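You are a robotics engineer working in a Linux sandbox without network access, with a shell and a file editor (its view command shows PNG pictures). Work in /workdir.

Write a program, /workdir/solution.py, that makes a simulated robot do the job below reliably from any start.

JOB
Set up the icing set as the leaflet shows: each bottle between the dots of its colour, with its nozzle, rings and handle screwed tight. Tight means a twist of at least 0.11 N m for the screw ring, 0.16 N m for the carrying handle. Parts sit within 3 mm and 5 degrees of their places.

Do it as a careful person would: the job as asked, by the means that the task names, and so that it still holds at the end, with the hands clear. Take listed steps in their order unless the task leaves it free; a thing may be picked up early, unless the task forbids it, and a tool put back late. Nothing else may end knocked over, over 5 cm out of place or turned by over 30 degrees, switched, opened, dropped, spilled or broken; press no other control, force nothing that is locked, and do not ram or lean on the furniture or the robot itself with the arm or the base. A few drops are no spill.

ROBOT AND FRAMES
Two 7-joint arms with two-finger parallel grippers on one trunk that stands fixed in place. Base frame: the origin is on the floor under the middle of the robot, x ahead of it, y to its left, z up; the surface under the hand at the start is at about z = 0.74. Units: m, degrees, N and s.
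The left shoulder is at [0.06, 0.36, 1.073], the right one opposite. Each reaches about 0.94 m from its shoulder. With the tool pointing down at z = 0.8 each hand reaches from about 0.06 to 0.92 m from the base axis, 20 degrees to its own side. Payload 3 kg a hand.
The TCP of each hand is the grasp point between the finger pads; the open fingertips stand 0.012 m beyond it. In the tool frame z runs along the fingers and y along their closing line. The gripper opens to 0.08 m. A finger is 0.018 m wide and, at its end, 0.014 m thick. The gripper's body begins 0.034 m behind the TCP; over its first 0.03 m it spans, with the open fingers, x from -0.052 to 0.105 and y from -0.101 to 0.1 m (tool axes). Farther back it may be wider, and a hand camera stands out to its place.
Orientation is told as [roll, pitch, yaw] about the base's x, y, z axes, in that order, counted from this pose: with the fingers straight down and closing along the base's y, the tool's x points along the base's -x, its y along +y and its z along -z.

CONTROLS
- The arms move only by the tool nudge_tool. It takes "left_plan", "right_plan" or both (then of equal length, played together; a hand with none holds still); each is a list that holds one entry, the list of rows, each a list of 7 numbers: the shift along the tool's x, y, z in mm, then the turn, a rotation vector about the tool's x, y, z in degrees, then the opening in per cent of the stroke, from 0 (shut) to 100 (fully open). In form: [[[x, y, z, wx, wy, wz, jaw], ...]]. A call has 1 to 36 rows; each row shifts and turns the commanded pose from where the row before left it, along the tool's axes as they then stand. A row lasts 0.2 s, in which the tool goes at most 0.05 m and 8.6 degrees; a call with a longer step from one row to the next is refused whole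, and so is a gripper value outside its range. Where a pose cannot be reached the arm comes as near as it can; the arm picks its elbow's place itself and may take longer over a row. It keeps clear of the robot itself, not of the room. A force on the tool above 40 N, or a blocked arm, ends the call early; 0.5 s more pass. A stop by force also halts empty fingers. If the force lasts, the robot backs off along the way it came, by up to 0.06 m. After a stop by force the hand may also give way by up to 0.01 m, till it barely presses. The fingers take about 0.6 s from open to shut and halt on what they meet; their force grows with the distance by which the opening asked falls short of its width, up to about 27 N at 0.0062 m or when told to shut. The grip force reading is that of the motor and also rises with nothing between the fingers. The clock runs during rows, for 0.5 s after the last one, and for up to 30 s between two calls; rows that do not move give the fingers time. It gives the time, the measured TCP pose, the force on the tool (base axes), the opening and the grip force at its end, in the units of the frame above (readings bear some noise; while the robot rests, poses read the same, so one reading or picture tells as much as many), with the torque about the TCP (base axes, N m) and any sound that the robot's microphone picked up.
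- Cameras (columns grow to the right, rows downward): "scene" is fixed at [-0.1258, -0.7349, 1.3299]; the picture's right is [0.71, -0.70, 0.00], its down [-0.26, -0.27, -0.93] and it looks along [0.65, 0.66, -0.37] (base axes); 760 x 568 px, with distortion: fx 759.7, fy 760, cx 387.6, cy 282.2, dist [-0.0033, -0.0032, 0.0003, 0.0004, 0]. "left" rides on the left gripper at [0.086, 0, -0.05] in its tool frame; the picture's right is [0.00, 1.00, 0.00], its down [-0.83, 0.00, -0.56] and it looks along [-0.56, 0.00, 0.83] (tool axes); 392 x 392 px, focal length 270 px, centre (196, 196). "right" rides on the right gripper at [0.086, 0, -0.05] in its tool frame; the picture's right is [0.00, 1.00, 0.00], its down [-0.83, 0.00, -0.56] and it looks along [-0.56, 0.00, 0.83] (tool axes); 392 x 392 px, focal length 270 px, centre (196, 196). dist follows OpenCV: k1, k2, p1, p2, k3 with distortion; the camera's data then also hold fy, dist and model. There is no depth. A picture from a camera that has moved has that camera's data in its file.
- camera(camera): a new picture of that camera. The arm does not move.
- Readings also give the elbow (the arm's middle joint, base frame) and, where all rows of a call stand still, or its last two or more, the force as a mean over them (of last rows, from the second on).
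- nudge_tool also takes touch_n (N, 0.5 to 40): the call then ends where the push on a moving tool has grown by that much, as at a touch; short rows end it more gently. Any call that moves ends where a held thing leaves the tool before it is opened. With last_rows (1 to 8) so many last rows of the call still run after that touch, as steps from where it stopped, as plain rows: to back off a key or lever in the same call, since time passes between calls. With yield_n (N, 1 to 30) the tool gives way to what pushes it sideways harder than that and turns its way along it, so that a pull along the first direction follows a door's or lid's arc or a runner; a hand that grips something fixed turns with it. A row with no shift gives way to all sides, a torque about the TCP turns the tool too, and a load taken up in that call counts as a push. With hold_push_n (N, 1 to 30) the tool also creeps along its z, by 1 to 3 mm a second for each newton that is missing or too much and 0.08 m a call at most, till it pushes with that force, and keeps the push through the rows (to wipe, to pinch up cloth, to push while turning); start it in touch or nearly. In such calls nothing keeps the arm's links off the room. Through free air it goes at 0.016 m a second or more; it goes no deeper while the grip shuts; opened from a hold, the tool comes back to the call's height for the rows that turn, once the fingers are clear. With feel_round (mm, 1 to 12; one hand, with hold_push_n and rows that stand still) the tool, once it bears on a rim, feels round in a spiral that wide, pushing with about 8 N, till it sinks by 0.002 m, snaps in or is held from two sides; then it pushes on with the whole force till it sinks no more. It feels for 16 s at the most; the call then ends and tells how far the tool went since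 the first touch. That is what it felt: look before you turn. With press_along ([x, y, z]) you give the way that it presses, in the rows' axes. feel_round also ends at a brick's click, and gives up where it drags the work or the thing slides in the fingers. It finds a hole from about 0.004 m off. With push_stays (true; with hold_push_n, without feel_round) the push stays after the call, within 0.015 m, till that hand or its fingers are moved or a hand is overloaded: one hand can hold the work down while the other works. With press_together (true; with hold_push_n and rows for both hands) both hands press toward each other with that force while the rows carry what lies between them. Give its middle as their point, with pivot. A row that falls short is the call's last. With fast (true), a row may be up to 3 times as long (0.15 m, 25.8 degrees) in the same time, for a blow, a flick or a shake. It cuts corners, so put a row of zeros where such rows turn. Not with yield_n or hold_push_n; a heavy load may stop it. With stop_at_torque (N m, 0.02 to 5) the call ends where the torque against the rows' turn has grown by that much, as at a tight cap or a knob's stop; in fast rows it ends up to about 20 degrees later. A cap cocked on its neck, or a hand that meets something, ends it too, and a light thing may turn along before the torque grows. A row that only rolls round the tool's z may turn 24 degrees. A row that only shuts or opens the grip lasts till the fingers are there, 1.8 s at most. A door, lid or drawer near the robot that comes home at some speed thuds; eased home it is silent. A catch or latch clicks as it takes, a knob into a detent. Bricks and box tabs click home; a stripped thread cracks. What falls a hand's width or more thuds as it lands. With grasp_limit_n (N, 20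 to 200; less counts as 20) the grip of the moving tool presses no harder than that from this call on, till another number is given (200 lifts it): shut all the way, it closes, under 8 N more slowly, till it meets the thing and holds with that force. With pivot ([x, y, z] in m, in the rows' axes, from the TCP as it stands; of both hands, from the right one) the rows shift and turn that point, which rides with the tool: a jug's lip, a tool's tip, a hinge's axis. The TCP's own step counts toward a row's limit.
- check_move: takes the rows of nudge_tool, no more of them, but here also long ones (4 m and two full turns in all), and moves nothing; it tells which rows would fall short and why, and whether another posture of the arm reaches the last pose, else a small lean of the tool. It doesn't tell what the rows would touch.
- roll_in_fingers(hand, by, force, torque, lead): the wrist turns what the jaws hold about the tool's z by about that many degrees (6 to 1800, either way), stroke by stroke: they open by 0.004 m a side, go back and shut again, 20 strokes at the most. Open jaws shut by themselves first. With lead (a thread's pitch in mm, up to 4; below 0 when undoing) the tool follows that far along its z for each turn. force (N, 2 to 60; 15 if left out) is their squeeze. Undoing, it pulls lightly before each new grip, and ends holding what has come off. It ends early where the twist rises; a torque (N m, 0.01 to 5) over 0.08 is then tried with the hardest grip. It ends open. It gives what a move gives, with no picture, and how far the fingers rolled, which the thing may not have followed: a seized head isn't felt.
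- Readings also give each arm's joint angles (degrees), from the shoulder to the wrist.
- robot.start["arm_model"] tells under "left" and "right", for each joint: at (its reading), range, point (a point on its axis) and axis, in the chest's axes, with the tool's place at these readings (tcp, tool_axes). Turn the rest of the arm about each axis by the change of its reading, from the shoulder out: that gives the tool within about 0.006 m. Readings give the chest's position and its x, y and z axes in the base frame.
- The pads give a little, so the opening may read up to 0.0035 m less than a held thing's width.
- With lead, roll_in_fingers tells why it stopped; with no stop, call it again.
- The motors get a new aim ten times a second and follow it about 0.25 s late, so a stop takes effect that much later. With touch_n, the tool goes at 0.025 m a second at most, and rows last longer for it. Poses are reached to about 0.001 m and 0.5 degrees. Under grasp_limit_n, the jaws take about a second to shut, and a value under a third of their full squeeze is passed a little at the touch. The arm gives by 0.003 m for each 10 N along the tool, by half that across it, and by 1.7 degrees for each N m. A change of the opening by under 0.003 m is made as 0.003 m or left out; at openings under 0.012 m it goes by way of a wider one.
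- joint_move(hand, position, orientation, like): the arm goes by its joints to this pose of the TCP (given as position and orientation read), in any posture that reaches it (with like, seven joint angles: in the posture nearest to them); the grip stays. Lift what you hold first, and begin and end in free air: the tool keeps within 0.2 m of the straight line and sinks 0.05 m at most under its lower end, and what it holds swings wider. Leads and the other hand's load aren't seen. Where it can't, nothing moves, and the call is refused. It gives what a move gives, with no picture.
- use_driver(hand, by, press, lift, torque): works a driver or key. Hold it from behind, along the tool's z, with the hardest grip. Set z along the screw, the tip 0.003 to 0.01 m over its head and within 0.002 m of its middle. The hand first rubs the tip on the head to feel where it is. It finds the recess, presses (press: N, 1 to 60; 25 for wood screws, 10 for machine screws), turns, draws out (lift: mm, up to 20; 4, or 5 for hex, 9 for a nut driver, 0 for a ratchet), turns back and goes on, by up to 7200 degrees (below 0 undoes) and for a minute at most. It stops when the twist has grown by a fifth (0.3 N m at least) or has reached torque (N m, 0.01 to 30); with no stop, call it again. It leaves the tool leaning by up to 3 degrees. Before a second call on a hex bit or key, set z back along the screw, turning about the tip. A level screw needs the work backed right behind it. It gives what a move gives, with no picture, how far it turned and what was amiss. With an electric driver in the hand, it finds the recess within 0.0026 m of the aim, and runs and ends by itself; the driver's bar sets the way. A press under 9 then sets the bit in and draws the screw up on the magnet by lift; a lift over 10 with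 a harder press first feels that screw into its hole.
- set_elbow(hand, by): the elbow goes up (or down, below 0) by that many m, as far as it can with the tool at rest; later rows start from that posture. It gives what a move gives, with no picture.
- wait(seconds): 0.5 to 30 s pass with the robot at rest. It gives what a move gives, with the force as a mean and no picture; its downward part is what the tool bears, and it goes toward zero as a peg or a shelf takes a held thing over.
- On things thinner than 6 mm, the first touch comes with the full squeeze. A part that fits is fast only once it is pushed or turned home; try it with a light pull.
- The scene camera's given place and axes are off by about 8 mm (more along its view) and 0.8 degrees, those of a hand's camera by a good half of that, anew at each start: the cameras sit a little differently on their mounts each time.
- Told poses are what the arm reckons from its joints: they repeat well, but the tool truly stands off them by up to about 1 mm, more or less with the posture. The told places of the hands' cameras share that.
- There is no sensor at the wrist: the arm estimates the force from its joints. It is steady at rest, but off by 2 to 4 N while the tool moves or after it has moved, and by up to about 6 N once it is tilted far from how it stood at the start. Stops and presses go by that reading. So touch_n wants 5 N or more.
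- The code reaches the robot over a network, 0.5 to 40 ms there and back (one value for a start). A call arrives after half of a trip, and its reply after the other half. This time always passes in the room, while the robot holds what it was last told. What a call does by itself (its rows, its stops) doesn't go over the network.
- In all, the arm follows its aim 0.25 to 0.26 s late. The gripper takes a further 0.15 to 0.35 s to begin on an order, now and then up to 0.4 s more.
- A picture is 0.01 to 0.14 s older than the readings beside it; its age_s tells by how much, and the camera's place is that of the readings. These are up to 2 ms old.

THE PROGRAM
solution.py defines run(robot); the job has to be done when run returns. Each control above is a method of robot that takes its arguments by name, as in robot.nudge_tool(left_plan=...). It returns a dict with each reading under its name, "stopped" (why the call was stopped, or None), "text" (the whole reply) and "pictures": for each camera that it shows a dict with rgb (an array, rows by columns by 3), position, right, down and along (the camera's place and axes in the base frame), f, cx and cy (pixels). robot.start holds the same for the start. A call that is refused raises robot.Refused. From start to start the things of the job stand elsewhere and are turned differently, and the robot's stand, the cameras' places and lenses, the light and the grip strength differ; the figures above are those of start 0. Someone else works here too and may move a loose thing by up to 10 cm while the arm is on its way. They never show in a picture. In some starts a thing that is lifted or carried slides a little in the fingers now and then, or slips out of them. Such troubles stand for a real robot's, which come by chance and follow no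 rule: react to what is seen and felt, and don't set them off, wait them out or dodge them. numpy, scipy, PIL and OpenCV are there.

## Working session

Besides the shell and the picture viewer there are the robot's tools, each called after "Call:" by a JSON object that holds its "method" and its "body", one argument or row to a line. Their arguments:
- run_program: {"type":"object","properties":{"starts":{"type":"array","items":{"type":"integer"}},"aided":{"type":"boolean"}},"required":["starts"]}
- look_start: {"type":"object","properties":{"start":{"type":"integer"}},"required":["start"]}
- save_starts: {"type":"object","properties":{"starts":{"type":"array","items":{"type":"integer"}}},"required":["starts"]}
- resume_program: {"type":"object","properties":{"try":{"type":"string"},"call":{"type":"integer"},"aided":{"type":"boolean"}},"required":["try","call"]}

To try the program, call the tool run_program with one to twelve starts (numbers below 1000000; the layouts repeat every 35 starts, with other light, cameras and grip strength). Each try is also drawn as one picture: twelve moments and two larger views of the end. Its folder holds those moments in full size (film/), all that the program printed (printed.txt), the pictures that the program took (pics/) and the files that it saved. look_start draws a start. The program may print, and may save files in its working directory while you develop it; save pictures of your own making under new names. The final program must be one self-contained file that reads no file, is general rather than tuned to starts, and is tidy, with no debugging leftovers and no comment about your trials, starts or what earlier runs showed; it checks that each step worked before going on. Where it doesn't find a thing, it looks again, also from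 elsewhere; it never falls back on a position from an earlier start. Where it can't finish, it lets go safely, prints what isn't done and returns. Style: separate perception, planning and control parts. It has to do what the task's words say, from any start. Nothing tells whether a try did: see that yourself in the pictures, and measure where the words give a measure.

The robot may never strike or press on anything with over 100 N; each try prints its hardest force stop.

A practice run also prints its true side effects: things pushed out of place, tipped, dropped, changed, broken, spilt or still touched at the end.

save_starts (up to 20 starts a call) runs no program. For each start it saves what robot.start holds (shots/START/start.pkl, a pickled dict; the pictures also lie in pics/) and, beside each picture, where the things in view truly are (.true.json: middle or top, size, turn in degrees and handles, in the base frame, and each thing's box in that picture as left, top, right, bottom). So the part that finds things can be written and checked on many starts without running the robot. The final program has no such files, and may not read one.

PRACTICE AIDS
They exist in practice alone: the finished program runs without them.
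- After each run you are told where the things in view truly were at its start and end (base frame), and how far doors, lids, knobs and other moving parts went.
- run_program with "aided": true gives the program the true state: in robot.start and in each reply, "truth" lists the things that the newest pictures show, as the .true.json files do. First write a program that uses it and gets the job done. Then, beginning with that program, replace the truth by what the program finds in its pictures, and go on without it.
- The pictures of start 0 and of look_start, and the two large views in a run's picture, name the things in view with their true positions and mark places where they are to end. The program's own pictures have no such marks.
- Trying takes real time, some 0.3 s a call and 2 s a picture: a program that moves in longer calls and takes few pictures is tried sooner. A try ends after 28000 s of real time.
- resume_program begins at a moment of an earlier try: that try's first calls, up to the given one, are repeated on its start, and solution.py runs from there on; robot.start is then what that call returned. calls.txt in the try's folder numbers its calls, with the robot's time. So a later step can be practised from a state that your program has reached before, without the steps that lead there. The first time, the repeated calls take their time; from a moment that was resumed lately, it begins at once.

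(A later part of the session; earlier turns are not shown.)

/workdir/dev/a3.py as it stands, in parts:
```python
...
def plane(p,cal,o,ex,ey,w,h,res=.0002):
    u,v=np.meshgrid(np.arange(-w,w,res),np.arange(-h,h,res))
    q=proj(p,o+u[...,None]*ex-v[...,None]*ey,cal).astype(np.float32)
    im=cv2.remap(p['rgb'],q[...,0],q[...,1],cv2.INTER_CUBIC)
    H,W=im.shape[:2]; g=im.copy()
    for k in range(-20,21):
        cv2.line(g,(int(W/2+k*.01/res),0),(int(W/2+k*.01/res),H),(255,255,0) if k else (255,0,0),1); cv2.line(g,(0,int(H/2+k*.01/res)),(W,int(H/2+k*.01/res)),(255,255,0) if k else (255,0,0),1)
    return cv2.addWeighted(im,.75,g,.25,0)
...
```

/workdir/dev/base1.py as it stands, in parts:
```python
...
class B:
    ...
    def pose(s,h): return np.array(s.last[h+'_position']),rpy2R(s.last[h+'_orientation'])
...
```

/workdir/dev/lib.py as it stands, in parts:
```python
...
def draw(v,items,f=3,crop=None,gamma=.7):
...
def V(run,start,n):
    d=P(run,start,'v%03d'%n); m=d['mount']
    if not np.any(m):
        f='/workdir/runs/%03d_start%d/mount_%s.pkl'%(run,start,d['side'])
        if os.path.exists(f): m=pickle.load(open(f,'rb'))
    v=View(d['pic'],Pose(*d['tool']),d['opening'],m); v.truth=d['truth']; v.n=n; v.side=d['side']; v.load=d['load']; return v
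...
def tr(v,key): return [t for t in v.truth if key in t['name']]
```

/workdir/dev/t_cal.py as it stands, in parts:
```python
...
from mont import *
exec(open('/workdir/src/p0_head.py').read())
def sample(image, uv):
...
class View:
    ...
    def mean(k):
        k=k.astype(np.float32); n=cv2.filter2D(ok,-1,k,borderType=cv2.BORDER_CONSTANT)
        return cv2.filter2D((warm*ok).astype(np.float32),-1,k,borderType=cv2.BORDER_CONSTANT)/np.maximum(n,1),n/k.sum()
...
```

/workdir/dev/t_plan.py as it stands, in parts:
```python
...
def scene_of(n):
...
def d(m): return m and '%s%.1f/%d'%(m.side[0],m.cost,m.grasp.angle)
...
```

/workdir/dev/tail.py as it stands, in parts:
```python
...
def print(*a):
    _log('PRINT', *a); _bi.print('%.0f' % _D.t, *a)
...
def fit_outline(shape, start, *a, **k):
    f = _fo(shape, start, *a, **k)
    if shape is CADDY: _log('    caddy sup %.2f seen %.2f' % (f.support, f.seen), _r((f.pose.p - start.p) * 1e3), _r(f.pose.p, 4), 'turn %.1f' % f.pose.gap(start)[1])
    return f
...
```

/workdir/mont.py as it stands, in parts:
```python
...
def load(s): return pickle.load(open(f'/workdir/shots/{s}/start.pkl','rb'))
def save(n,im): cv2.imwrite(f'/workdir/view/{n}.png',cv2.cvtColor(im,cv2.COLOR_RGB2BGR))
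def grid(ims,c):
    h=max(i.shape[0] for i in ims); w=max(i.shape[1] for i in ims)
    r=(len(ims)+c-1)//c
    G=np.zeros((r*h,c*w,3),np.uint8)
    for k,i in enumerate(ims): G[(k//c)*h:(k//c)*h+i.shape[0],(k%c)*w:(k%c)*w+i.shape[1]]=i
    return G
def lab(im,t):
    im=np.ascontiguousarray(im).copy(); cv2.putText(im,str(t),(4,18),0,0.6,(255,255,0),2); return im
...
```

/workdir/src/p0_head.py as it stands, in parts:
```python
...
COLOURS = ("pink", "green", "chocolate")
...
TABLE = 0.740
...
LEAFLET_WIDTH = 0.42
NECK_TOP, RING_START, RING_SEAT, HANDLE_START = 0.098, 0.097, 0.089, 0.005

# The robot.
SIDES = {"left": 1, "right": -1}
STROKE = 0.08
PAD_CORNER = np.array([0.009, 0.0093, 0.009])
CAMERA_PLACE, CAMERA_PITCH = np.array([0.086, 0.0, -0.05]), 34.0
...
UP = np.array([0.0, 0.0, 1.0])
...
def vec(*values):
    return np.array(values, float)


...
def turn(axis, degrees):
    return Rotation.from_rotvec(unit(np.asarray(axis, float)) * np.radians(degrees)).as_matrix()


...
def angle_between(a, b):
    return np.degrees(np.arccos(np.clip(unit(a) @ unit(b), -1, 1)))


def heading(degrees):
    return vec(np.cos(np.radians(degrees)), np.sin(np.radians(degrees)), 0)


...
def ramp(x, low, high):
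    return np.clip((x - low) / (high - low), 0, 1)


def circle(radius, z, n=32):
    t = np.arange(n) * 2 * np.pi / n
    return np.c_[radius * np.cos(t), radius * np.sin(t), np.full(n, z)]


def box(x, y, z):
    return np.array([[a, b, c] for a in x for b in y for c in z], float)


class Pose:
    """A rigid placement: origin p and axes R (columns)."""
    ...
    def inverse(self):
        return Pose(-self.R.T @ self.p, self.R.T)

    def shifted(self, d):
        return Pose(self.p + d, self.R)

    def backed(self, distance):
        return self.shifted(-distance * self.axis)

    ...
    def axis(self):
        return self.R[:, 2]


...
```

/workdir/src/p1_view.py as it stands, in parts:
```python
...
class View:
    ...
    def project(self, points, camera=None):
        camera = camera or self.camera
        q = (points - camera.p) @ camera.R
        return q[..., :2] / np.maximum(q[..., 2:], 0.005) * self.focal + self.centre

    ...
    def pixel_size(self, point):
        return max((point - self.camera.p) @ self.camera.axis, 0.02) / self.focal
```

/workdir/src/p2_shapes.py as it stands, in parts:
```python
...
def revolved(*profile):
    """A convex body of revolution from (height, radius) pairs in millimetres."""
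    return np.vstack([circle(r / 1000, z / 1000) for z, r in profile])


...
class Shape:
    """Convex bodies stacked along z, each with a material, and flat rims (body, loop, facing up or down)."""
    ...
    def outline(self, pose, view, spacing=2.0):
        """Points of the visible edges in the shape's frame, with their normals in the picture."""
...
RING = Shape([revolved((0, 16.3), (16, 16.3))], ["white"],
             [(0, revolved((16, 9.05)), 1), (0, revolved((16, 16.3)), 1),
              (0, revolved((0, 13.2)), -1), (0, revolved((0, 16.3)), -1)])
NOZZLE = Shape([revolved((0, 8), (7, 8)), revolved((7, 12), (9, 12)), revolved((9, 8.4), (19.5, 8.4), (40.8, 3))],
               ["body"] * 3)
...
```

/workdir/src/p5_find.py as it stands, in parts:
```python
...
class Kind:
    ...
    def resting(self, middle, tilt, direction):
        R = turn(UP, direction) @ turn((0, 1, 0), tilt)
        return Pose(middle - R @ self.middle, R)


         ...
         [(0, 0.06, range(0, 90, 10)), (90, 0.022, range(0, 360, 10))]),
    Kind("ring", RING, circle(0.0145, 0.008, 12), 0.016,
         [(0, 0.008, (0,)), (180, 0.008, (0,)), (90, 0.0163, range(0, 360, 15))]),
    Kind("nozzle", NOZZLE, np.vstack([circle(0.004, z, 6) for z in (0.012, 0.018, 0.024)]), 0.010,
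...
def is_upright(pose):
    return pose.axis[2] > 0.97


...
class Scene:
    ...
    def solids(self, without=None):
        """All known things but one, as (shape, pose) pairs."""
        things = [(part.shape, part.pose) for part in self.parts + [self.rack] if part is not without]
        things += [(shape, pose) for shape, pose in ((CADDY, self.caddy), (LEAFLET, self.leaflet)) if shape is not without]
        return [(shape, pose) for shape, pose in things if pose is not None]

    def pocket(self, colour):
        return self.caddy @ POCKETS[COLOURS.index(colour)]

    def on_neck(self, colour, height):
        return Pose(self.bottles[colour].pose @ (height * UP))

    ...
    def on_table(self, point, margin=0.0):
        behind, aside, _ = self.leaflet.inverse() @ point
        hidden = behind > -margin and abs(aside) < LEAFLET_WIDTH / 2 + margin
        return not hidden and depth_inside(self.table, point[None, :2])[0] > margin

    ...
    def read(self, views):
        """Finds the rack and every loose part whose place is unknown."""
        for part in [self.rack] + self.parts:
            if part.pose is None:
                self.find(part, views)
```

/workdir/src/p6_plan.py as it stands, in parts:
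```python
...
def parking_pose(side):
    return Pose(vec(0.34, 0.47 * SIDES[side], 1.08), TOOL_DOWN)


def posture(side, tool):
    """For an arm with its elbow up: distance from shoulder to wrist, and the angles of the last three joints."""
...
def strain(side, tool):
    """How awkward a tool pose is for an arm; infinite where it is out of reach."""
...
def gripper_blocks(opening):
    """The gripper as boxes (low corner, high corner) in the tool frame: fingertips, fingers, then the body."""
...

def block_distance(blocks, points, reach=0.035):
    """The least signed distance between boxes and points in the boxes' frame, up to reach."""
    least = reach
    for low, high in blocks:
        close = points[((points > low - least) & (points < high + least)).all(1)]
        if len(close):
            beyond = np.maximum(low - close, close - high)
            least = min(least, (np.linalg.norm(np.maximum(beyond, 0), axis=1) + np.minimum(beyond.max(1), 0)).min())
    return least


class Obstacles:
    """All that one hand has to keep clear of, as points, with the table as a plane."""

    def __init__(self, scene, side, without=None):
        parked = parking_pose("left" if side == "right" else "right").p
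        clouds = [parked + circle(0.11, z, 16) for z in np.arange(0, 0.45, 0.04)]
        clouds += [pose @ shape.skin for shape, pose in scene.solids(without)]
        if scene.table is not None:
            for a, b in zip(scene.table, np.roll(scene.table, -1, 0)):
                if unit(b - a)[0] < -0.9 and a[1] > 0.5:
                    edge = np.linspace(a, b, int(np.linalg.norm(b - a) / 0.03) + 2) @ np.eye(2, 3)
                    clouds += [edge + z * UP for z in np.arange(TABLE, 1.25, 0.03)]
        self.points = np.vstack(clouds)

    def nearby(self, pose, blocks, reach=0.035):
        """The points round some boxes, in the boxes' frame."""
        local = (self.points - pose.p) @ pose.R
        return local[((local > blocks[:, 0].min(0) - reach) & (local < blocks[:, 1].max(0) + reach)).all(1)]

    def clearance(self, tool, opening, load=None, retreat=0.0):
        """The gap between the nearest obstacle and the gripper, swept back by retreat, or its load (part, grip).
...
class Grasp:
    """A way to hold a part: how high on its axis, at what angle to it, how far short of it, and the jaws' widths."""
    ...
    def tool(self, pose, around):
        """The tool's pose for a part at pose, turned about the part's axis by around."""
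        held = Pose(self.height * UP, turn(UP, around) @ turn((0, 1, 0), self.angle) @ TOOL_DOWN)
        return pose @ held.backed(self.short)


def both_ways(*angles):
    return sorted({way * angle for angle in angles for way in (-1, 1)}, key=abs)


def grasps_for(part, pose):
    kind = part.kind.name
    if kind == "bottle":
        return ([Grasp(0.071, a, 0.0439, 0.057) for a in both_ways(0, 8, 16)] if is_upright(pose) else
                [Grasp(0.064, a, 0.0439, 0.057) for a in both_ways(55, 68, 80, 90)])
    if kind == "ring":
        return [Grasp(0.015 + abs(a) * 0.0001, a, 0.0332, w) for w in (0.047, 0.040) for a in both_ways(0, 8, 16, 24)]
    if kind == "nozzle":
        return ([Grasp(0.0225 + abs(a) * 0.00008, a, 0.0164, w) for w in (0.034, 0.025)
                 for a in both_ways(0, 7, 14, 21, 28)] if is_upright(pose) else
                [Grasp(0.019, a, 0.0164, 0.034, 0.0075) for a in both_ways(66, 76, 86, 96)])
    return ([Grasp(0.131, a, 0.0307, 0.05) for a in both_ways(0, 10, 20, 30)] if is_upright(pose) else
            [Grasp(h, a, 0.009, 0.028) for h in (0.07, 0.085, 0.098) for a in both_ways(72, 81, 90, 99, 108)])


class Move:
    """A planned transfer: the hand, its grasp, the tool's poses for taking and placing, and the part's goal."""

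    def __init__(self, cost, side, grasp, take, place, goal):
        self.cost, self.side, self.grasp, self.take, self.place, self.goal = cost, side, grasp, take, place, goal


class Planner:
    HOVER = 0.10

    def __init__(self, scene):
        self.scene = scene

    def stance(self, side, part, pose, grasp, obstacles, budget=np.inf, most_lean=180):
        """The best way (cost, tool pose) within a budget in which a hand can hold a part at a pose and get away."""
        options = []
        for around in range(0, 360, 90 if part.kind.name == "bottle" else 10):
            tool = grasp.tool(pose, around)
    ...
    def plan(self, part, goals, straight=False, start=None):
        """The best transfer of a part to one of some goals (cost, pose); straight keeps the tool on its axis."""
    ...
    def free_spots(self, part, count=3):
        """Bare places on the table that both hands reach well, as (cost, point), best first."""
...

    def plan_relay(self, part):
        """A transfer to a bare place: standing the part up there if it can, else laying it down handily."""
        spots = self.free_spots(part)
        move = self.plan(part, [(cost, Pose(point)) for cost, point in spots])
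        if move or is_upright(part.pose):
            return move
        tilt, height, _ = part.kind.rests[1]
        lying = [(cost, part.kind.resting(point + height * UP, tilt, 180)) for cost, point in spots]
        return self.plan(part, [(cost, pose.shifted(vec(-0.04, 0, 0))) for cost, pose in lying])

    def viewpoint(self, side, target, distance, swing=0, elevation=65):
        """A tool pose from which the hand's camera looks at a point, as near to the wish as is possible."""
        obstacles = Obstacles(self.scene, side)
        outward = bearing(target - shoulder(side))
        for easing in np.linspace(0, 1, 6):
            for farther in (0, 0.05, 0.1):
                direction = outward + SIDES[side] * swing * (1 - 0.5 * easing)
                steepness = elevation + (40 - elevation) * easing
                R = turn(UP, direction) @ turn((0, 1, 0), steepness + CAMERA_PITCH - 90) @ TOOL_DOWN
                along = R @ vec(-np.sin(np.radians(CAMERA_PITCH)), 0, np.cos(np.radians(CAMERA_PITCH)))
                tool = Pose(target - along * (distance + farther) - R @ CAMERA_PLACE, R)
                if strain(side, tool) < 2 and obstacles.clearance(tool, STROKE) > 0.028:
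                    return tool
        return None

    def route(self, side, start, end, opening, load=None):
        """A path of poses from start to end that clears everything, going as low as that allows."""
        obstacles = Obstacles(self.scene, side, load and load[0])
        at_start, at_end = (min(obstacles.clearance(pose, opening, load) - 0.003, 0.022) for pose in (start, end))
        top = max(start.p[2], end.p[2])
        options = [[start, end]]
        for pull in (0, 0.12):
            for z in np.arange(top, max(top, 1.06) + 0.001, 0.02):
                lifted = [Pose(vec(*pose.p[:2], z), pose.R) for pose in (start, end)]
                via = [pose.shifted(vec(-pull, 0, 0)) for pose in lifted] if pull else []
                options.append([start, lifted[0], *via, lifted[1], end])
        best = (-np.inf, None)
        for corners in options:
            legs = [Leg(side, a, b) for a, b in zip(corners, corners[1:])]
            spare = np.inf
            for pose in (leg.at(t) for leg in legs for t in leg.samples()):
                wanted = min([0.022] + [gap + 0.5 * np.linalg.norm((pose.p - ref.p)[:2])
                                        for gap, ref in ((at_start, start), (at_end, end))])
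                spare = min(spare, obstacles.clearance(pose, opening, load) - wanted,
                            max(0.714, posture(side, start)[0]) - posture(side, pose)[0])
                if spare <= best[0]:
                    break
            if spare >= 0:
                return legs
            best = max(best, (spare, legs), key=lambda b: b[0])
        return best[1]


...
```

```bash
cd /workdir; cat mont.py | head -30; cat > dev/t_ring.py <<'E'
from lib import *
ims=[]
for n in (42,43):
    v=V(13,1,n); t=[t for t in tr(v,'screw') if t['tilt']>100][0]; print(t)
    c=np.array(t['centre'])
    uv=v.project(c); im=cv2.getRectSubPix(v.rgb.astype(np.uint8),(50,50),(float(uv[0]),float(uv[1]))); ims.append(cv2.resize(im,None,fx=7,fy=7,interpolation=cv2.INTER_CUBIC)[::-1,::-1])
for n,s in ((39,70),(40,140),(41,90)):
    v=V(13,1,n); t=min(tr(v,'screw'),key=lambda t:np.linalg.norm((np.array(t['centre'])-v.tool.p)[:2])); print(t)
    uv=v.project(np.array(t['centre'])); im=cv2.getRectSubPix(v.rgb.astype(np.uint8),(s,s),(float(uv[0]),float(uv[1]))); ims.append(cv2.resize(im,(350,350),interpolation=cv2.INTER_CUBIC)[::-1,::-1])
save('a',grid([np.ascontiguousarray(i) for i in ims],3))
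E
cd dev && python t_ring.py
```

```text
import sys,pickle,numpy as np,cv2
def load(s): return pickle.load(open(f'/workdir/shots/{s}/start.pkl','rb'))
def save(n,im): cv2.imwrite(f'/workdir/view/{n}.png',cv2.cvtColor(im,cv2.COLOR_RGB2BGR))
def grid(ims,c):
    h=max(i.shape[0] for i in ims); w=max(i.shape[1] for i in ims)
    r=(len(ims)+c-1)//c
    G=np.zeros((r*h,c*w,3),np.uint8)
    for k,i in enumerate(ims): G[(k//c)*h:(k//c)*h+i.shape[0],(k%c)*w:(k%c)*w+i.shape[1]]=i
    return G
def lab(im,t):
    im=np.ascontiguousarray(im).copy(); cv2.putText(im,str(t),(4,18),0,0.6,(255,255,0),2); return im
def show(run,names,f=.9,c=5,out='a'):
    import glob
    d=glob.glob(f'/workdir/runs/{run:03d}_*')[0]
    def L(n):
        im=pickle.load(open(f'{d}/{n}.pkl','rb'))['rgb']
        if im.shape[0]==392: im=im[::-1,::-1]
        return lab(cv2.resize(im,None,fx=f,fy=f,interpolation=cv2.INTER_CUBIC),n)
    save(out,grid([L(n) for n in names],c))
import glob,os
def P(run,start,n): return pickle.load(open(f'/workdir/runs/{run:03d}_start{start}/{n}.pkl','rb'))
def flip(im,f=1): return cv2.resize(np.ascontiguousarray(im[::-1,::-1]),None,fx=f,fy=f,interpolation=cv2.INTER_CUBIC if f>1 else cv2.INTER_AREA)
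{'name': 'screw ring', 'centre': [0.611, 0.014, 0.747], 'size': [0.034, 0.032, 0.014], 'yaw': 158.0, 'tilt': 180, 'foot_top_z': [0.74, 0.754]}
{'name': 'screw ring', 'centre': [0.611, 0.014, 0.747], 'size': [0.034, 0.032, 0.014], 'yaw': 158.0, 'tilt': 180, 'foot_top_z': [0.74, 0.754]}
{'name': 'screw ring', 'centre': [0.475, -0.018, 0.747], 'size': [0.034, 0.032, 0.014], 'yaw': -88.0, 'tilt': 0, 'foot_top_z': [0.74, 0.754]}
{'name': 'screw ring', 'centre': [0.535, 0.259, 0.9], 'size': [0.034, 0.032, 0.014], 'yaw': -58.0, 'tilt': 0, 'foot_top_z': [0.893, 0.908]}
{'name': 'screw ring', 'centre': [0.534, 0.26, 0.846], 'size': [0.034, 0.032, 0.014], 'yaw': -75.0, 'tilt': 0, 'foot_top_z': [0.839, 0.853]}
```

View /workdir/view/a.png

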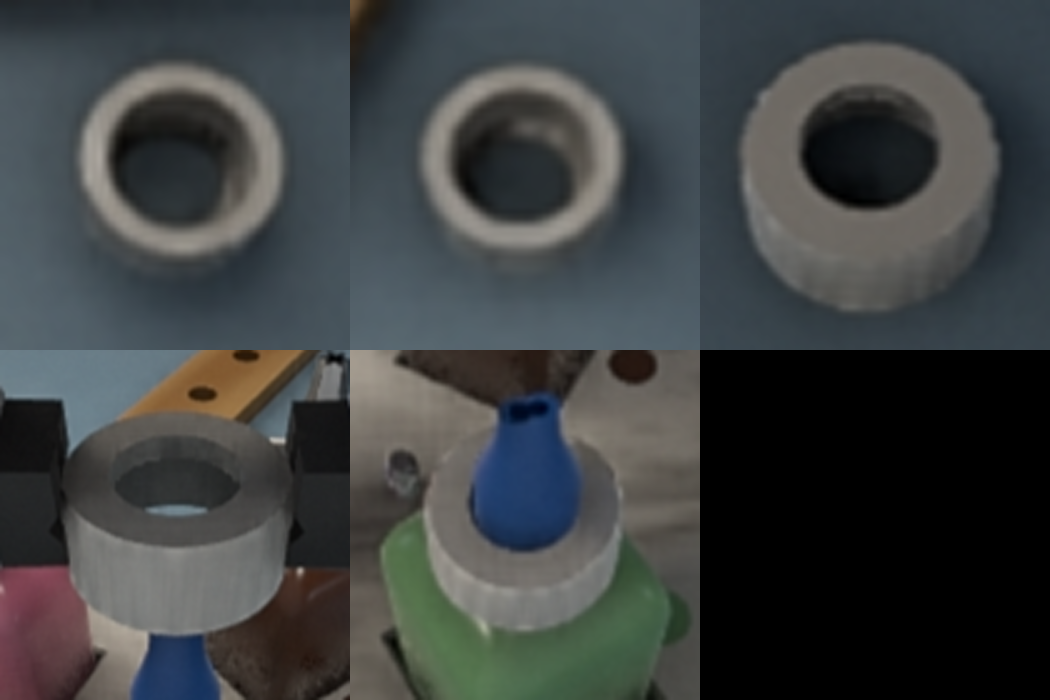

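```bash
cd /workdir/dev; cat > t_ring2.py <<'E'
from lib import *
def mk(h,ro,rt,rb,lip=None):
    rims=[(0, revolved((h, rt)), 1), (0, revolved((h, ro)), 1),(0, revolved((0, rb)), -1), (0, revolved((0, ro)), -1)]
    return Shape([revolved((0, ro), (h, ro))], ["white"],rims)
vs=[V(13,1,n) for n in (42,43)]
p0=Pose(vec(.611,.014,.7545),turn((1,0,0),180))
for h in (14,14.5,15,16):
  for rb in (11,11.5,12,12.5,13.2):
    f=fit_outline(mk(h,16.3,9.05,rb),Pose(vec(.611,.014,.740+h/1000),p0.R),vs,vec(.003,.003,.0007,.3,.3,5),3)
    print(h,rb,'%.2f'%f.support,np.round((f.pose.p-(.611,.014,.74+h/1000))*1e3,1),end=' | ')
  print()
# upright close views
L=[]
for s in (1,2,3,5):
    for n in range(10,70):
        try: v=V(13,s,n)
        except Exception: break
        if v.load: continue
        for t in tr(v,'screw'):
            c=np.array(t['centre'])
            if t['tilt']==0 and c[2]<.75 and np.linalg.norm((c-v.tool.p)[:2])<.01 and v.tool.p[2]<.9: L.append((v,c))
print(len(L))
for h in (14,14.5,15,15.5,16):
  for ro in (16.1,16.3,16.5):
    F=[(fit_outline(mk(h,ro,9.05,12),Pose(vec(*c[:2],.74)),[v],vec(.003,.003,.0007,.3,.3,5),4),c,v) for v,c in L]
    E=np.array([np.r_[(f.pose.p-(*c[:2],.74))@(v.tool.R*[1,1,-1])*1e3] for f,c,v in F])
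    print(h,ro,'%.3f'%np.mean([f.support for f,_,_ in F]),E.mean(0).round(2),E.std(0).round(2))
E
python t_ring2.py
```

```text
14 11 0.59 [ 0.6 -0.4  0.7] | 14 11.5 0.64 [ 0.3 -0.1  0.8] | 14 12 0.69 [ 0.3 -0.1  0.7] | 14 12.5 0.71 [ 0.3 -0.1  0.6] | 14 13.2 0.67 [ 0.4 -0.2  0.4] | 
14.5 11 0.59 [ 0.4 -0.2  0.7] | 14.5 11.5 0.64 [0.2 0.  0.7] | 14.5 12 0.69 [0.1 0.1 0.6] | 14.5 12.5 0.71 [0.1 0.  0.5] | 14.5 13.2 0.67 [ 0.2 -0.1  0.3] | 
15 11 0.60 [ 0.2 -0.   0.7] | 15 11.5 0.65 [0.  0.2 0.6] | 15 12 0.70 [-0.   0.2  0.6] | 15 12.5 0.72 [0.  0.2 0.4] | 15 13.2 0.67 [0.1 0.1 0.3] | 
16 11 0.61 [-0.1  0.3  0.5] | 16 11.5 0.66 [-0.3  0.4  0.5] | 16 12 0.70 [-0.3  0.4  0.4] | 16 12.5 0.72 [-0.3  0.4  0.2] | 16 13.2 0.67 [-0.2  0.3  0.1] | 
13
14 16.1 0.725 [ 0.29 -0.17  1.4 ] [0.79 0.5  0.29]
14 16.3 0.789 [ 0.4  -0.16  1.32] [0.8  0.54 0.34]
14 16.5 0.826 [ 0.28 -0.15  0.96] [0.78 0.53 0.4 ]
14.5 16.1 0.771 [ 0.74 -0.16  1.53] [0.76 0.52 0.31]
14.5 16.3 0.822 [ 0.63 -0.16  1.2 ] [0.76 0.53 0.33]
14.5 16.5 0.850 [ 0.4  -0.15  0.71] [0.76 0.52 0.38]
15 16.1 0.808 [ 0.97 -0.16  1.41] [0.73 0.52 0.3 ]
15 16.3 0.848 [ 0.76 -0.16  0.96] [0.75 0.53 0.33]
15 16.5 0.866 [ 0.47 -0.15  0.4 ] [0.74 0.52 0.38]
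15.5 16.1 0.835 [ 1.1  -0.17  1.17] [0.72 0.52 0.31]
15.5 16.3 0.865 [ 0.83 -0.17  0.65] [0.73 0.52 0.34]
15.5 16.5 0.873 [ 0.52 -0.15  0.06] [0.74 0.52 0.38]
16 16.1 0.853 [ 1.17 -0.17  0.88] [0.71 0.52 0.32]
16 16.3 0.872 [ 0.88 -0.16  0.33] [0.73 0.52 0.35]
16 16.5 0.873 [ 0.56 -0.15 -0.28] [0.74 0.52 0.39]
```

```bash
cd /workdir; sed -i 's/^RING = Shape(.*/RING = Shape([revolved((0, 16.45), (15.5, 16.45))], ["white"],/; s/(0, revolved((16, 9.05)), 1), (0, revolved((16, 16.3)), 1),/(0, revolved((15.5, 9.05)), 1), (0, revolved((15.5, 16.45)), 1),/; s/(0, revolved((0, 13.2)), -1), (0, revolved((0, 16.3)), -1)/(0, revolved((0, 12.5)), -1), (0, revolved((0, 16.45)), -1)/' src/p2_shapes.py; grep -n -A3 "^RING" src/p2_shapes.py; for s in 2 3 5; do ./L 13 $s 0 9999 200 | grep -E "(refit|held) (gold|blue|silver)"; done | cut -c1-150; cd dev; cat > t_noz.py <<'E'
from lib import *
ims=[]
for s in (2,):
    for n in range(10,70):
        try: v=V(13,s,n)
        except Exception: break
        for t in tr(v,'nozzle'):
            if 'rack' in t['name']: continue
            c=np.array(t['centre'])
            if np.linalg.norm((c-v.tool.p)[:2])<.03 and v.tool.p[2]-c[2]<.13 and not (v.load and v.load[0]!='nozzle') and len(ims)<9:
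                pose=Pose(c-vec(0,0,.0204)); k=v.pixel_size(c)/.0006
                f=6*k; ims.append(lab(draw(v,[(NOZZLE,pose)],f=f,crop=None),n)) if 0 else None
                uv=v.project(c); S=int(.055/v.pixel_size(c)); im=cv2.getRectSubPix((255*(v.rgb/255)**.7).astype(np.uint8),(S,S),(float(uv[0]),float(uv[1]))); im=cv2.resize(im,(340,340),interpolation=cv2.INTER_CUBIC)
                X,N=NOZZLE.outline(pose,v); q=(v.project(pose@X)-uv)*340/S+169.5
                for u in q: cv2.circle(im,(int(u[0]),int(u[1])),1,(255,0,0),-1)
                ims.append(lab(im[::-1,::-1],n))
save('a',grid(ims,3))
E
python t_noz.py
```

```text
94:RING = Shape([revolved((0, 16.45), (15.5, 16.45))], ["white"],
95-             [(0, revolved((15.5, 9.05)), 1), (0, revolved((15.5, 16.45)), 1),
96-              (0, revolved((0, 12.5)), -1), (0, revolved((0, 16.45)), -1)])
97-NOZZLE = Shape([revolved((0, 8), (7, 8)), revolved((7, 12), (9, 12)), revolved((9, 8.4), (19.5, 8.4), (40.8, 3))],
 133.6 refit blue nozzle [21] sup 0.94 seen 0.64 moved [-1.4,2.0,0.0] at [0.6613,-0.1479,0.7677] tilt 0.0 err [-0.7,0.1,0.7] tilt 0
 133.6 refit gold nozzle [21] sup 0.86 seen 0.64 moved [-0.1,-0.3,-0.0] at [0.6598,-0.0934,0.7678] tilt 0.1 err [-0.2,-0.4,0.8] tilt 0
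 145.2 held gold nozzle 22 sup 0.73 base moved [-1.4,0.3,-0.5] turn [-0.1,-2.9,-0.0] at [0.5416,0.0493,0.8908] tilt 2.8 err [-0.4,0.3,0.8] tilt 0
 150.7 refit gold nozzle [23] sup 0.96 seen 0.62 moved [0.3,-0.4,-0.3] at [0.5425,0.0496,0.8613] tilt 0.0 err [0.5,-0.4,0.3] tilt 0
 153.3 refit silver nozzle [24] sup 0.76 seen 0.59 moved [-0.0,0.8,0.0] at [0.6644,-0.2023,0.7677] tilt 0.0 err [1.4,0.7,0.7] tilt 0
 153.3 refit blue nozzle [24] sup 0.83 seen 0.62 moved [-0.8,2.7,0.0] at [0.6619,-0.1472,0.7677] tilt 0.0 err [0.9,0.8,0.7] tilt 0
 164.1 held blue nozzle 25 sup 0.56 base moved [-1.0,0.3,-0.8] turn [-0.4,-0.2,-0.0] at [0.6254,0.0,0.8901] tilt 0.4 err [0.4,2.0,0.1] tilt 1
 169.5 refit blue nozzle [26] sup 0.91 seen 0.63 moved [0.1,0.1,0.1] at [0.6247,0.0003,0.8616] tilt 0.1 err [-0.3,1.3,0.6] tilt 0
 181.1 refit silver nozzle [27] sup 0.86 seen 0.66 moved [-0.7,-1.3,0.3] at [0.6637,-0.2044,0.768] tilt 0.0 err [0.7,-1.4,1.0] tilt 0
 195.4 held silver nozzle 28 sup 0.49 base moved [-0.1,0.5,-0.2] turn [-0.6,-0.6,0.7] at [0.6248,0.0938,0.8884] tilt 1.0 err [-0.2,-1.2,0.4] tilt 2
 200.8 refit silver nozzle [29] sup 0.72 seen 0.67 moved [-0.9,0.2,0.7] at [0.6257,0.0958,0.8625] tilt 0.1 err [-0.3,-0.2,1.5] tilt 0
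 133.6 refit blue nozzle [21] sup 0.89 seen 0.60 moved [-0.7,-0.5,0.0] at [0.6973,-0.1148,0.7668] tilt 0.0 err [-0.7,0.2,-0.2] tilt 0
 133.6 refit gold nozzle [21] sup 0.96 seen 0.60 moved [-0.8,-0.8,-0.0] at [0.701,-0.0598,0.7667] tilt 0.0 err [-0.0,1.2,-0.3] tilt 0
 144.0 held gold nozzle 22 sup 0.70 base moved [-1.5,0.5,-1.5] turn [-0.1,-1.2,0.0] at [0.6214,0.1138,0.8916] tilt 1.3 err [-0.6,1.8,0.6] tilt 0
 149.8 refit gold nozzle [23] sup 0.95 seen 0.62 moved [-0.2,0.4,-0.2] at [0.6216,0.1122,0.8613] tilt 0.0 err [-0.4,0.2,0.3] tilt 0
 159.6 refit silver nozzle [24] sup 0.71 seen 0.63 moved [-0.0,-0.6,0.0] at [0.6945,-0.1699,0.7666] tilt 0.0 err [0.5,0.1,-0.4] tilt 0
 159.6 refit blue nozzle [24] sup 0.79 seen 0.57 moved [0.5,-1.3,0.1] at [0.6985,-0.1156,0.7669] tilt 0.0 err [0.5,-0.6,-0.1] tilt 0
 171.6 held blue nozzle 25 sup 0.61 base moved [-0.1,0.2,-0.6] turn [0.0,-0.6,-0.0] at [0.666,0.1978,0.8907] tilt 0.6 err [0.0,-0.2,-0.3] tilt 0
 177.1 refit blue nozzle [26] sup 0.86 seen 0.58 moved [0.4,0.3,-0.2] at [0.6669,0.1978,0.8604] tilt 0.1 err [0.9,-0.2,-0.6] tilt 0
 184.3 refit silver nozzle [27] sup 0.58 seen 0.61 moved [-1.1,-0.8,-0.0] at [0.6934,-0.1701,0.7666] tilt 0.0 err [-0.6,-0.1,-0.4] tilt 0
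 197.2 held silver nozzle 28 sup 0.57 base moved [-1.9,0.5,-1.6] turn [0.2,-2.7,-0.0] at [0.5705,0.1938,0.8913] tilt 2.9 err [-0.5,0.8,0.3] tilt 0
 202.9 refit silver nozzle [29] sup 0.70 seen 0.62 moved [-0.0,-0.8,-0.4] at [0.5704,0.1935,0.8607] tilt 0.0 err [-0.6,1.5,-0.3] tilt 0
 125.5 refit blue nozzle [21] sup 0.83 seen 0.62 moved [0.8,0.2,0.1] at [0.7844,-0.1373,0.7665] tilt 0.1 err [1.4,-1.3,-0.5] tilt 0
 125.5 refit silver nozzle [21] sup 0.78 seen 0.40 moved [0.1,-0.8,0.1] at [0.7854,-0.1931,0.7664] tilt 0.1 err [1.4,-2.1,-0.6] tilt 0
 125.5 refit gold nozzle [21] sup 0.77 seen 0.59 moved [0.0,0.1,0.0] at [0.7829,-0.0822,0.7662] tilt 0.1 err [0.9,-1.2,-0.8] tilt 0
 138.4 held gold nozzle 22 sup 0.37 base moved [-0.2,-0.9,1.3] turn [0.4,-0.3,-0.1] at [0.6791,0.1219,0.8893] tilt 0.8 err [1.1,-0.1,-2.7] tilt 1
 144.5 refit gold nozzle [23] sup 0.96 seen 0.58 moved [-0.5,-0.8,-0.4] at [0.6794,0.1207,0.861] tilt 0.0 err [0.4,-1.3,0.0] tilt 0
 147.2 refit silver nozzle [24] sup 0.73 seen 0.61 moved [0.5,0.1,0.1] at [0.7858,-0.1922,0.7664] tilt 0.0 err [1.8,-1.2,-0.6] tilt 0
 147.2 refit blue nozzle [24] sup 0.76 seen 0.63 moved [1.4,1.5,0.1] at [0.7851,-0.1359,0.7665] tilt 0.1 err [2.1,0.1,-0.5] tilt 0
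 157.2 refit silver nozzle [25] sup 0.67 seen 0.59 moved [0.6,0.0,0.1] at [0.7859,-0.1924,0.7664] tilt 0.0 err [1.9,-1.4,-0.6] tilt 0
 157.2 refit blue nozzle [25] sup 0.74 seen 0.63 moved [1.1,0.7,0.1] at [0.7862,-0.1352,0.7666] tilt 0.1 err [2.2,0.8,-0.4] tilt 0
 168.6 held blue nozzle 26 sup 0.61 base moved [1.5,0.5,-1.8] turn [0.1,1.6,-0.0] at [0.5855,0.1409,0.8934] tilt 1.6 err [0.5,0.9,0.4] tilt 0
 174.2 refit blue nozzle [27] sup 0.80 seen 0.60 moved [0.4,-0.6,0.1] at [0.5865,0.1411,0.8612] tilt 0.1 err [0.5,0.1,0.2] tilt 0
 181.6 refit silver nozzle [28] sup 0.82 seen 0.62 moved [-0.3,-2.6,0.2] at [0.785,-0.1949,0.7665] tilt 0.0 err [1.0,-3.9,-0.5] tilt 0
 197.8 held silver nozzle 29 sup 0.55 base moved [-1.8,-0.1,0.5] turn [0.0,-0.8,-0.1] at [0.6152,0.0505,0.8898] tilt 0.9 err [0.2,3.5,-1.2] tilt 0
 209.9 refit silver nozzle [30] sup 0.80 seen 0.62 moved [0.2,-1.2,0.8] at [0.6158,0.049,0.8622] tilt 0.0 err [-0.2,-1.0,1.2] tilt 0
```

View /workdir/view/a.png

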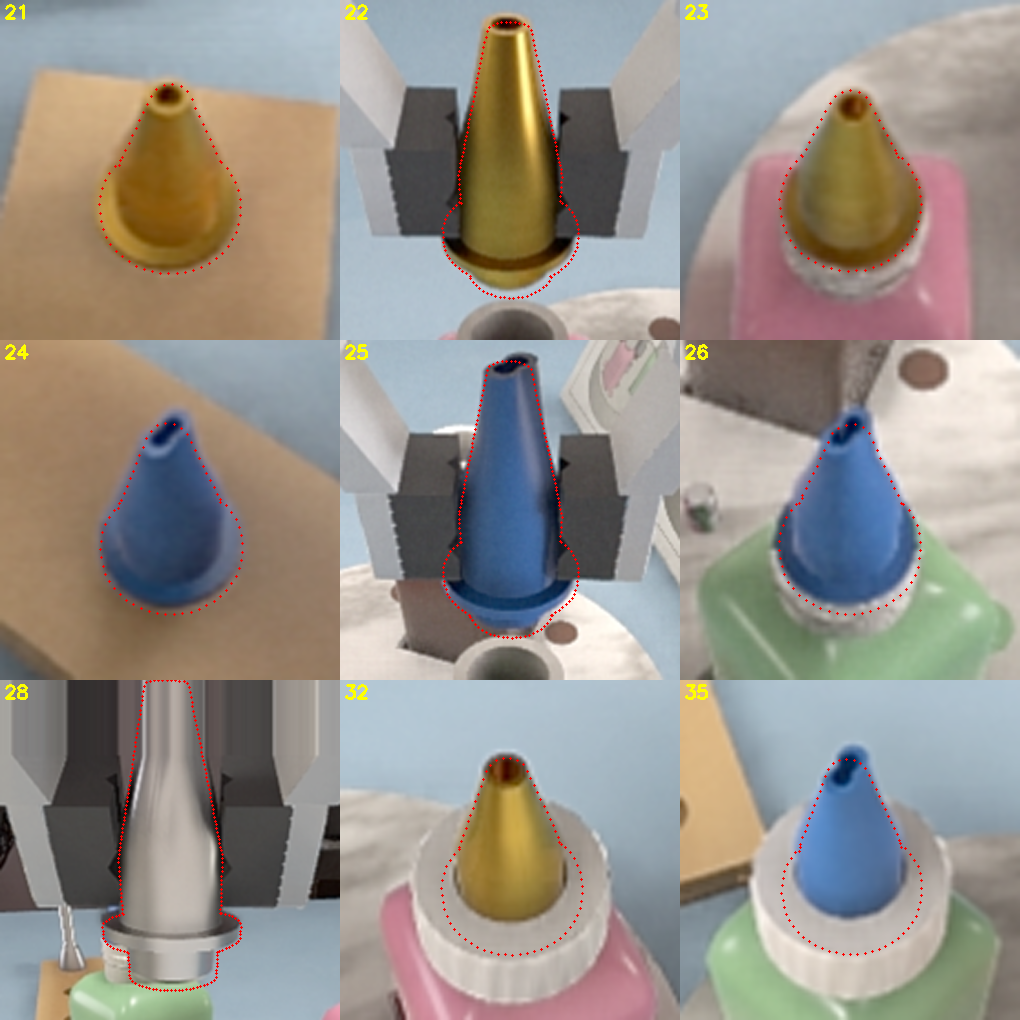

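```bash
cd /workdir; cp -r src src_v2; python - <<'E'
import re
def sub(f,a,b):
    s=open(f).read(); assert s.count(a)==1,(f,a,s.count(a)); open(f,'w').write(s.replace(a,b))
f='src/p0_head.py'
sub(f,"0.098, 0.097, 0.089, 0.005","0.098, 0.0955, 0.089, 0.005")
sub(f,'SIDES = {"left": 1, "right": -1}\n','SIDES = {"left": 1, "right": -1}\nOTHER = {"left": "right", "right": "left"}\n')
f='src/p5_find.py'
sub(f,"circle(0.0145, 0.008, 12), 0.016,\n         [(0, 0.008, (0,)), (180, 0.008, (0,)), (90, 0.0163, range(0, 360, 15))]),","circle(0.0145, 0.0077, 12), 0.016,\n         [(0, 0.0077, (0,)), (180, 0.0077, (0,)), (90, 0.0164, range(0, 360, 15))]),")
f='src/p6_plan.py'
sub(f,'''def block_distance(''','''def gripper_points(opening, step):
    return Shape([box(*block.T) for block in gripper_blocks(opening)], None, step=step).skin


def block_distance(''')
sub(f,'''    """All that one hand has to keep clear of, as points, with the table as a plane."""

    def __init__(self, scene, side, without=None):
        parked = parking_pose("left" if side == "right" else "right").p
        clouds = [parked + circle(0.11, z, 16) for z in np.arange(0, 0.45, 0.04)]
''','''    """All that one hand has to keep clear of, as points, with the table as a plane.

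    The other hand is taken to be parked unless its pose is given.
    """

    HAND = gripper_points(0.05, 0.014)

    def __init__(self, scene, side, without=None, other_hand=None):
        clouds = [(other_hand or parking_pose(OTHER[side])) @ self.HAND]
''')
s=open(f).read()
a=s.index("def grasps_for("); b=s.index("class Planner:")
s=s[:a]+'''def grasps_for(part, pose):
    """The grasps that suit a part as it rests; for an upright part the first one is straight from above."""
    kind, upright = part.kind.name, is_upright(pose)
    if kind == "bottle":
        return ([Grasp(0.071, a, 0.0439, 0.057) for a in both_ways(0, 8, 16)] if upright else
                [Grasp(0.064, a, 0.0439, 0.057) for a in both_ways(55, 68, 80, 90)])
    if kind == "nozzle":
        return ([Grasp(0.0235 + abs(a) * 0.00008, a, 0.0164, w) for w in (0.034, 0.025)
                 for a in both_ways(0, 7, 14, 21, 28)] if upright else
                [Grasp(0.003, a, 0.0225, 0.037, 0.002 + (abs(a) - 106) * 0.00005) for a in both_ways(106, 116, 126, 136)])
    if kind == "handle":
        return ([Grasp(0.131, a, 0.0307, 0.05) for a in both_ways(0, 10, 20, 30)] if upright else
                [Grasp(h, a, 0.009, 0.028) for h in (0.07, 0.085, 0.098) for a in both_ways(72, 81, 90, 99, 108)])
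    if abs(pose.axis[2]) < 0.5:
        return [Grasp(0.007, a, 0.0332, 0.047, 0.005) for a in both_ways(112, 124, 134)]
    leans = both_ways(0, 8, 16, 24)
    return ([Grasp(0.015 + abs(a) * 0.0001, a, 0.0332, w) for w in (0.047, 0.040) for a in leans] if pose.axis[2] > 0 else
            [Grasp(0.0005 - abs(a) * 0.0001, 180 + a, 0.0332, w) for w in (0.047, 0.040) for a in leans])


class Move:
    """A planned transfer: the hand, its grasp, the tool's poses for taking and placing, and the part's goal.

    Where the goal lies in the air, onward is the other hand's move from there.
    """

    def __init__(self, cost, side, grasp, take, place, goal, onward=None):
        self.cost, self.side, self.grasp, self.take, self.place, self.goal = cost, side, grasp, take, place, goal
        self.onward = onward


'''+s[b:]
a=s.index("    def plan_relay("); b=s.index("    def viewpoint(")
s=s[:a]+'''    def landing(self, side, part, grasp):
        """The best way (cost, tool pose, goal) in which a hand can stand a part up on a bare place, or None."""
        obstacles = Obstacles(self.scene, side, part)
        options = [(extra, *self.stance(side, part, Pose(point), grasp, obstacles), Pose(point))
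                   for extra, point in self.free_spots(part)]
        return min(((extra + cost, tool, goal) for extra, cost, tool, goal in options if tool),
                   key=lambda o: o[0], default=None)

    def meeting(self, side, part, holds):
        """A pose in the air for a part that both hands hold; holds gives their tools' poses in the part's frame."""
        sides, options = (side, OTHER[side]), []
        for point in box((0.44, 0.52), (-0.1, 0.0, 0.1), (0.88, 0.93, 0.98, 1.04)):
            for direction, tilt, spin in box((70, 90, 110), (50, 70, 90), range(0, 360, 30)):
                pose = Pose(point, turn(UP, -SIDES[side] * direction) @ turn((0, 1, 0), tilt) @ turn(UP, spin))
                cost = 6 * (point[2] - 0.88)
                for hand, hold in zip(sides, holds):
                    cost += strain(hand, pose @ hold) if cost < 4 else np.inf
                options.append((cost, pose))
        obstacles = [Obstacles(self.scene, hand, part) for hand in sides]
        for cost, pose in sorted(options, key=lambda o: o[0]):
            if cost < 4 and all(strain(hand, (pose @ hold).backed(self.HOVER)) < 3
                                and room.clearance(pose @ hold, 0.05, retreat=self.HOVER) > 0.025
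                                for hand, hold, room in zip(sides, holds, obstacles)):
                return pose
        return None

    def plan_handover(self, part):
        """A transfer in which one hand holds a fallen part out, and the other takes it by its top and stands it up."""
        origin = Pose(0 * UP)
        top = grasps_for(part, origin)[0]
        top.opening = top.width + 0.011
        approach = gripper_blocks(top.opening) - np.array([self.HOVER * UP, 0 * UP])
        options = []
        for side in SIDES:
            obstacles = Obstacles(self.scene, side, part)
            for grasp in grasps_for(part, part.pose):
                cost, take = self.stance(side, part, part.pose, grasp, obstacles, 8.0, 45)
                for around in (90, 270) if take else ():
                    holds = grasp.tool(origin, 0), top.tool(origin, around)
                    giver = holds[1].inverse() @ holds[0] @ gripper_points(grasp.width, 0.005)
                    gaps = [block_distance(blocks, giver) for blocks in (approach, gripper_blocks(top.width))]
                    if min(gaps) > 0.0015:
                        options.append((cost + 2 * ramp(gaps[0], 0.008, 0.0015), side, grasp, take, holds))
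        for cost, side, grasp, take, holds in sorted(options, key=lambda o: o[0])[:6]:
            pose, landing = self.meeting(side, part, holds), self.landing(OTHER[side], part, top)
            if pose and landing:
                onward = Move(landing[0], OTHER[side], top, pose @ holds[1], *landing[1:])
                return Move(cost, side, grasp, take, pose @ holds[0], pose, onward)
        return None

    def plan_relay(self, part):
        """A transfer to a bare place: standing the part up there if it can, else laying it down handily."""
        spots = self.free_spots(part)
        by_two_hands = part.kind.name in ("ring", "nozzle") and part.pose.axis[2] < 0.5
        move = self.plan_handover(part) if by_two_hands else self.plan(part, [(c, Pose(point)) for c, point in spots])
        if move or part.pose.axis[2] > 0.5:
            return move
        tilt, height, _ = min(part.kind.rests, key=lambda rest: abs(rest[0] - angle_between(part.pose.axis, UP)))
        lying = [(cost, part.kind.resting(point + height * UP, tilt, 180)) for cost, point in spots]
        return self.plan(part, [(cost, pose.shifted(0.3 * part.shape.height * heading(180))) for cost, pose in lying])

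'''+s[b:]
s=s.replace('''    def route(self, side, start, end, opening, load=None):''','''    def route(self, side, start, end, opening, load, other_hand):''').replace("Obstacles(self.scene, side, load and load[0])","Obstacles(self.scene, side, load and load[0], other_hand)")
open(f,'w').write(s)
E
cat dev/t_plan.py | head -30
```

```text
from lib import *
import json,time
def scene_of(n):
    T=json.load(open(f'/workdir/shots/{n}/pics/000_scene.true.json'))['things']; S=Scene(); rings=list(S.rings)
    S.table=np.array([[.3,-.4],[.99,-.4],[.99,.7],[.3,.7]])
    for t in T:
        nm=t['name']; c=np.array(t['centre']); base=Pose(vec(c[0],c[1],t['foot_top_z'][0]),turn(UP,t['yaw']))
        if 'caddy' in nm: S.caddy=Pose(base.p,turn(UP,t['yaw']-90))
        elif 'leaflet' in nm: R=turn(UP,t['yaw']+90); S.leaflet=Pose(base.p-R[:,0]*.0965,R)
        elif 'rack' in nm: S.rack.pose=base
        elif 'bottle' in nm: S.bottles[nm.split()[0]].pose=base
        elif 'nozzle' in nm: [p for p in S.nozzles.values() if p.colour in nm][0].pose=Pose(base.p)
        elif 'ring' in nm: rings.pop().pose=Pose(base.p)
        elif 'handle' in nm: S.handle.pose=Pose(base.p) if t['tilt']<5 else None; S.ht=t
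    return S
def d(m): return m and '%s%.1f/%d'%(m.side[0],m.cost,m.grasp.angle)
if __name__=='__main__':
  for n in map(int,sys.argv[1:]):
    S=scene_of(n); Pl=Planner(S); out=[]; t0=time.time()
    if any(p.pose is None for p in S.parts if p is not S.handle) or S.caddy is None or S.leaflet is None: print(n,'missing'); continue
    def step(part,goal,straight=False):
        m=Pl.plan(part,[(0,goal)],straight); s=d(m)
        if m is None or m.cost>3:
            r=Pl.plan_relay(part); m2=r and Pl.plan(part,[(0,goal)],straight,r.goal); s='[%s|%s+%s]'%(s,d(r),d(m2))
        out.append(s); part.pose=goal; part.seated=True
    for c in COLOURS: step(S.bottles[c],S.pocket(c))
    for c in COLOURS: step(S.nozzles[c],S.on_neck(c,NECK_TOP-SPIGOT))
    for c in COLOURS: step(min([r for r in S.rings if not r.seated],key=lambda r:np.linalg.norm(r.pose.p-S.bottles[c].pose.p)),S.on_neck(c,RING_SEAT),True)
    if S.handle.pose: step(S.handle,S.on_stud(0),True)
    print(n,'%.0fs'%(time.time()-t0),*out,flush=True)
```

```bash
cd /workdir/dev; cat > t_ho.py <<'E'
from t_plan import *
rng=np.random.default_rng(0)
for n in map(int,sys.argv[1:]):
    S=scene_of(n); Pl=Planner(S)
    for c in COLOURS: S.bottles[c].pose=S.pocket(c); S.bottles[c].seated=True
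    for name,part,ri in (('flip',S.rings[0],1),('edge',S.rings[0],2),('noz',S.nozzles['pink'],1),('noz',S.nozzles['green'],1)):
        old=part.pose; things=np.vstack([p@s.skin for s,p in S.solids(part)])
        while 1:
            pt=vec(*(old.p[:2]+rng.normal(0,.05,2)),TABLE)
            if np.linalg.norm((things-pt)[:,:2],axis=1).min()>.03 and S.on_table(pt,.02): break
        tilt,h,_=part.kind.rests[ri]; a=rng.uniform(0,360); part.pose=part.kind.resting(pt+h*UP,tilt,a); t0=time.time()
        m=Pl.plan_relay(part); dd=Pl.plan(part,[(0,S.on_neck('pink',RING_START))],name!='noz')
        print(n,name,pt[:2].round(2),round(a),'%.1fs'%(time.time()-t0),d(dd),d(m),m and m.onward and (m.goal.p.round(2),m.goal.axis.round(2),np.round(posture(m.side,m.place),2),np.round(posture(m.onward.side,m.onward.take),2),round(m.onward.cost,1)),flush=True)
        part.pose=old
E
python t_ho.py 1 2 5 7 2>&1 | sed 's/array//g; s/  */ /g'
```

```text
1 flip [ 0.6 -0.04] 15 5.3s None l0.1/180 (([ 0.44, -0.1 , 0.88]), ([ 0., -1., 0.]), ([ 0.45, -124.13, 79.16, 44.5 ]), ([ 0.38, 95.96, 88.83, 41.1 ]), np.float64(1.5))
1 edge [ 0.6 -0.06] 329 0.4s None r2.8/112 None
1 noz [0.56 0.02] 263 1.0s None r1.6/116 None
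1 noz [ 0.75 -0.05] 233 0.4s None None None
2 flip [ 0.53 -0.31] 247 3.1s None r0.5/196 (([0.44, 0.1 , 0.93]), ([0., 1., 0.]), ([ 0.47, 108.97, 90.49, -38.54]), ([ 0.36, -95.95, 88.19, 133.17]), np.float64(1.7))
2 edge [ 0.58 -0.31] 140 0.2s None None None
2 noz [ 0.6 -0.13] 146 0.6s None None None
2 noz [ 0.73 -0.12] 38 0.5s None None None
5 flip [ 0.58 -0.14] 159 3.4s None l0.0/180 (([ 0.44, -0.1 , 0.88]), ([ 0., -1., 0.]), ([ 0.45, -124.13, 79.16, 74.5 ]), ([ 0.38, 95.96, 88.83, 11.1 ]), np.float64(1.1))
5 edge [ 0.55 -0.08] 358 0.6s None l2.6/112 None
5 noz [0.78 0.02] 191 0.3s None None None
5 noz [ 0.85 -0.17] 348 0.5s None None None
7 flip [ 0.66 -0.14] 353 4.2s None r0.3/180 (([0.52, 0. , 0.88]), ([0., 1., 0.]), ([ 0.47, 108.6 , 83.16, 49.48]), ([ 0.46, -106.88, 83.93, 40.8 ]), np.float64(1.1))
7 edge [ 0.64 -0.21] 350 0.6s None l1.9/112 None
7 noz [ 0.67 -0.15] 289 2.1s None r2.1/136 (([ 0.52, -0.1 , 0.88]), ([0.26, 0.72, 0.64]), ([ 0.45, 96.2 , 88.02, 40.97]), ([ 0.53, -70.28, 52.08, 8.26]), np.float64(1.1))
7 noz [ 0.68 -0.17] 264 0.7s None r3.3/116 None
```

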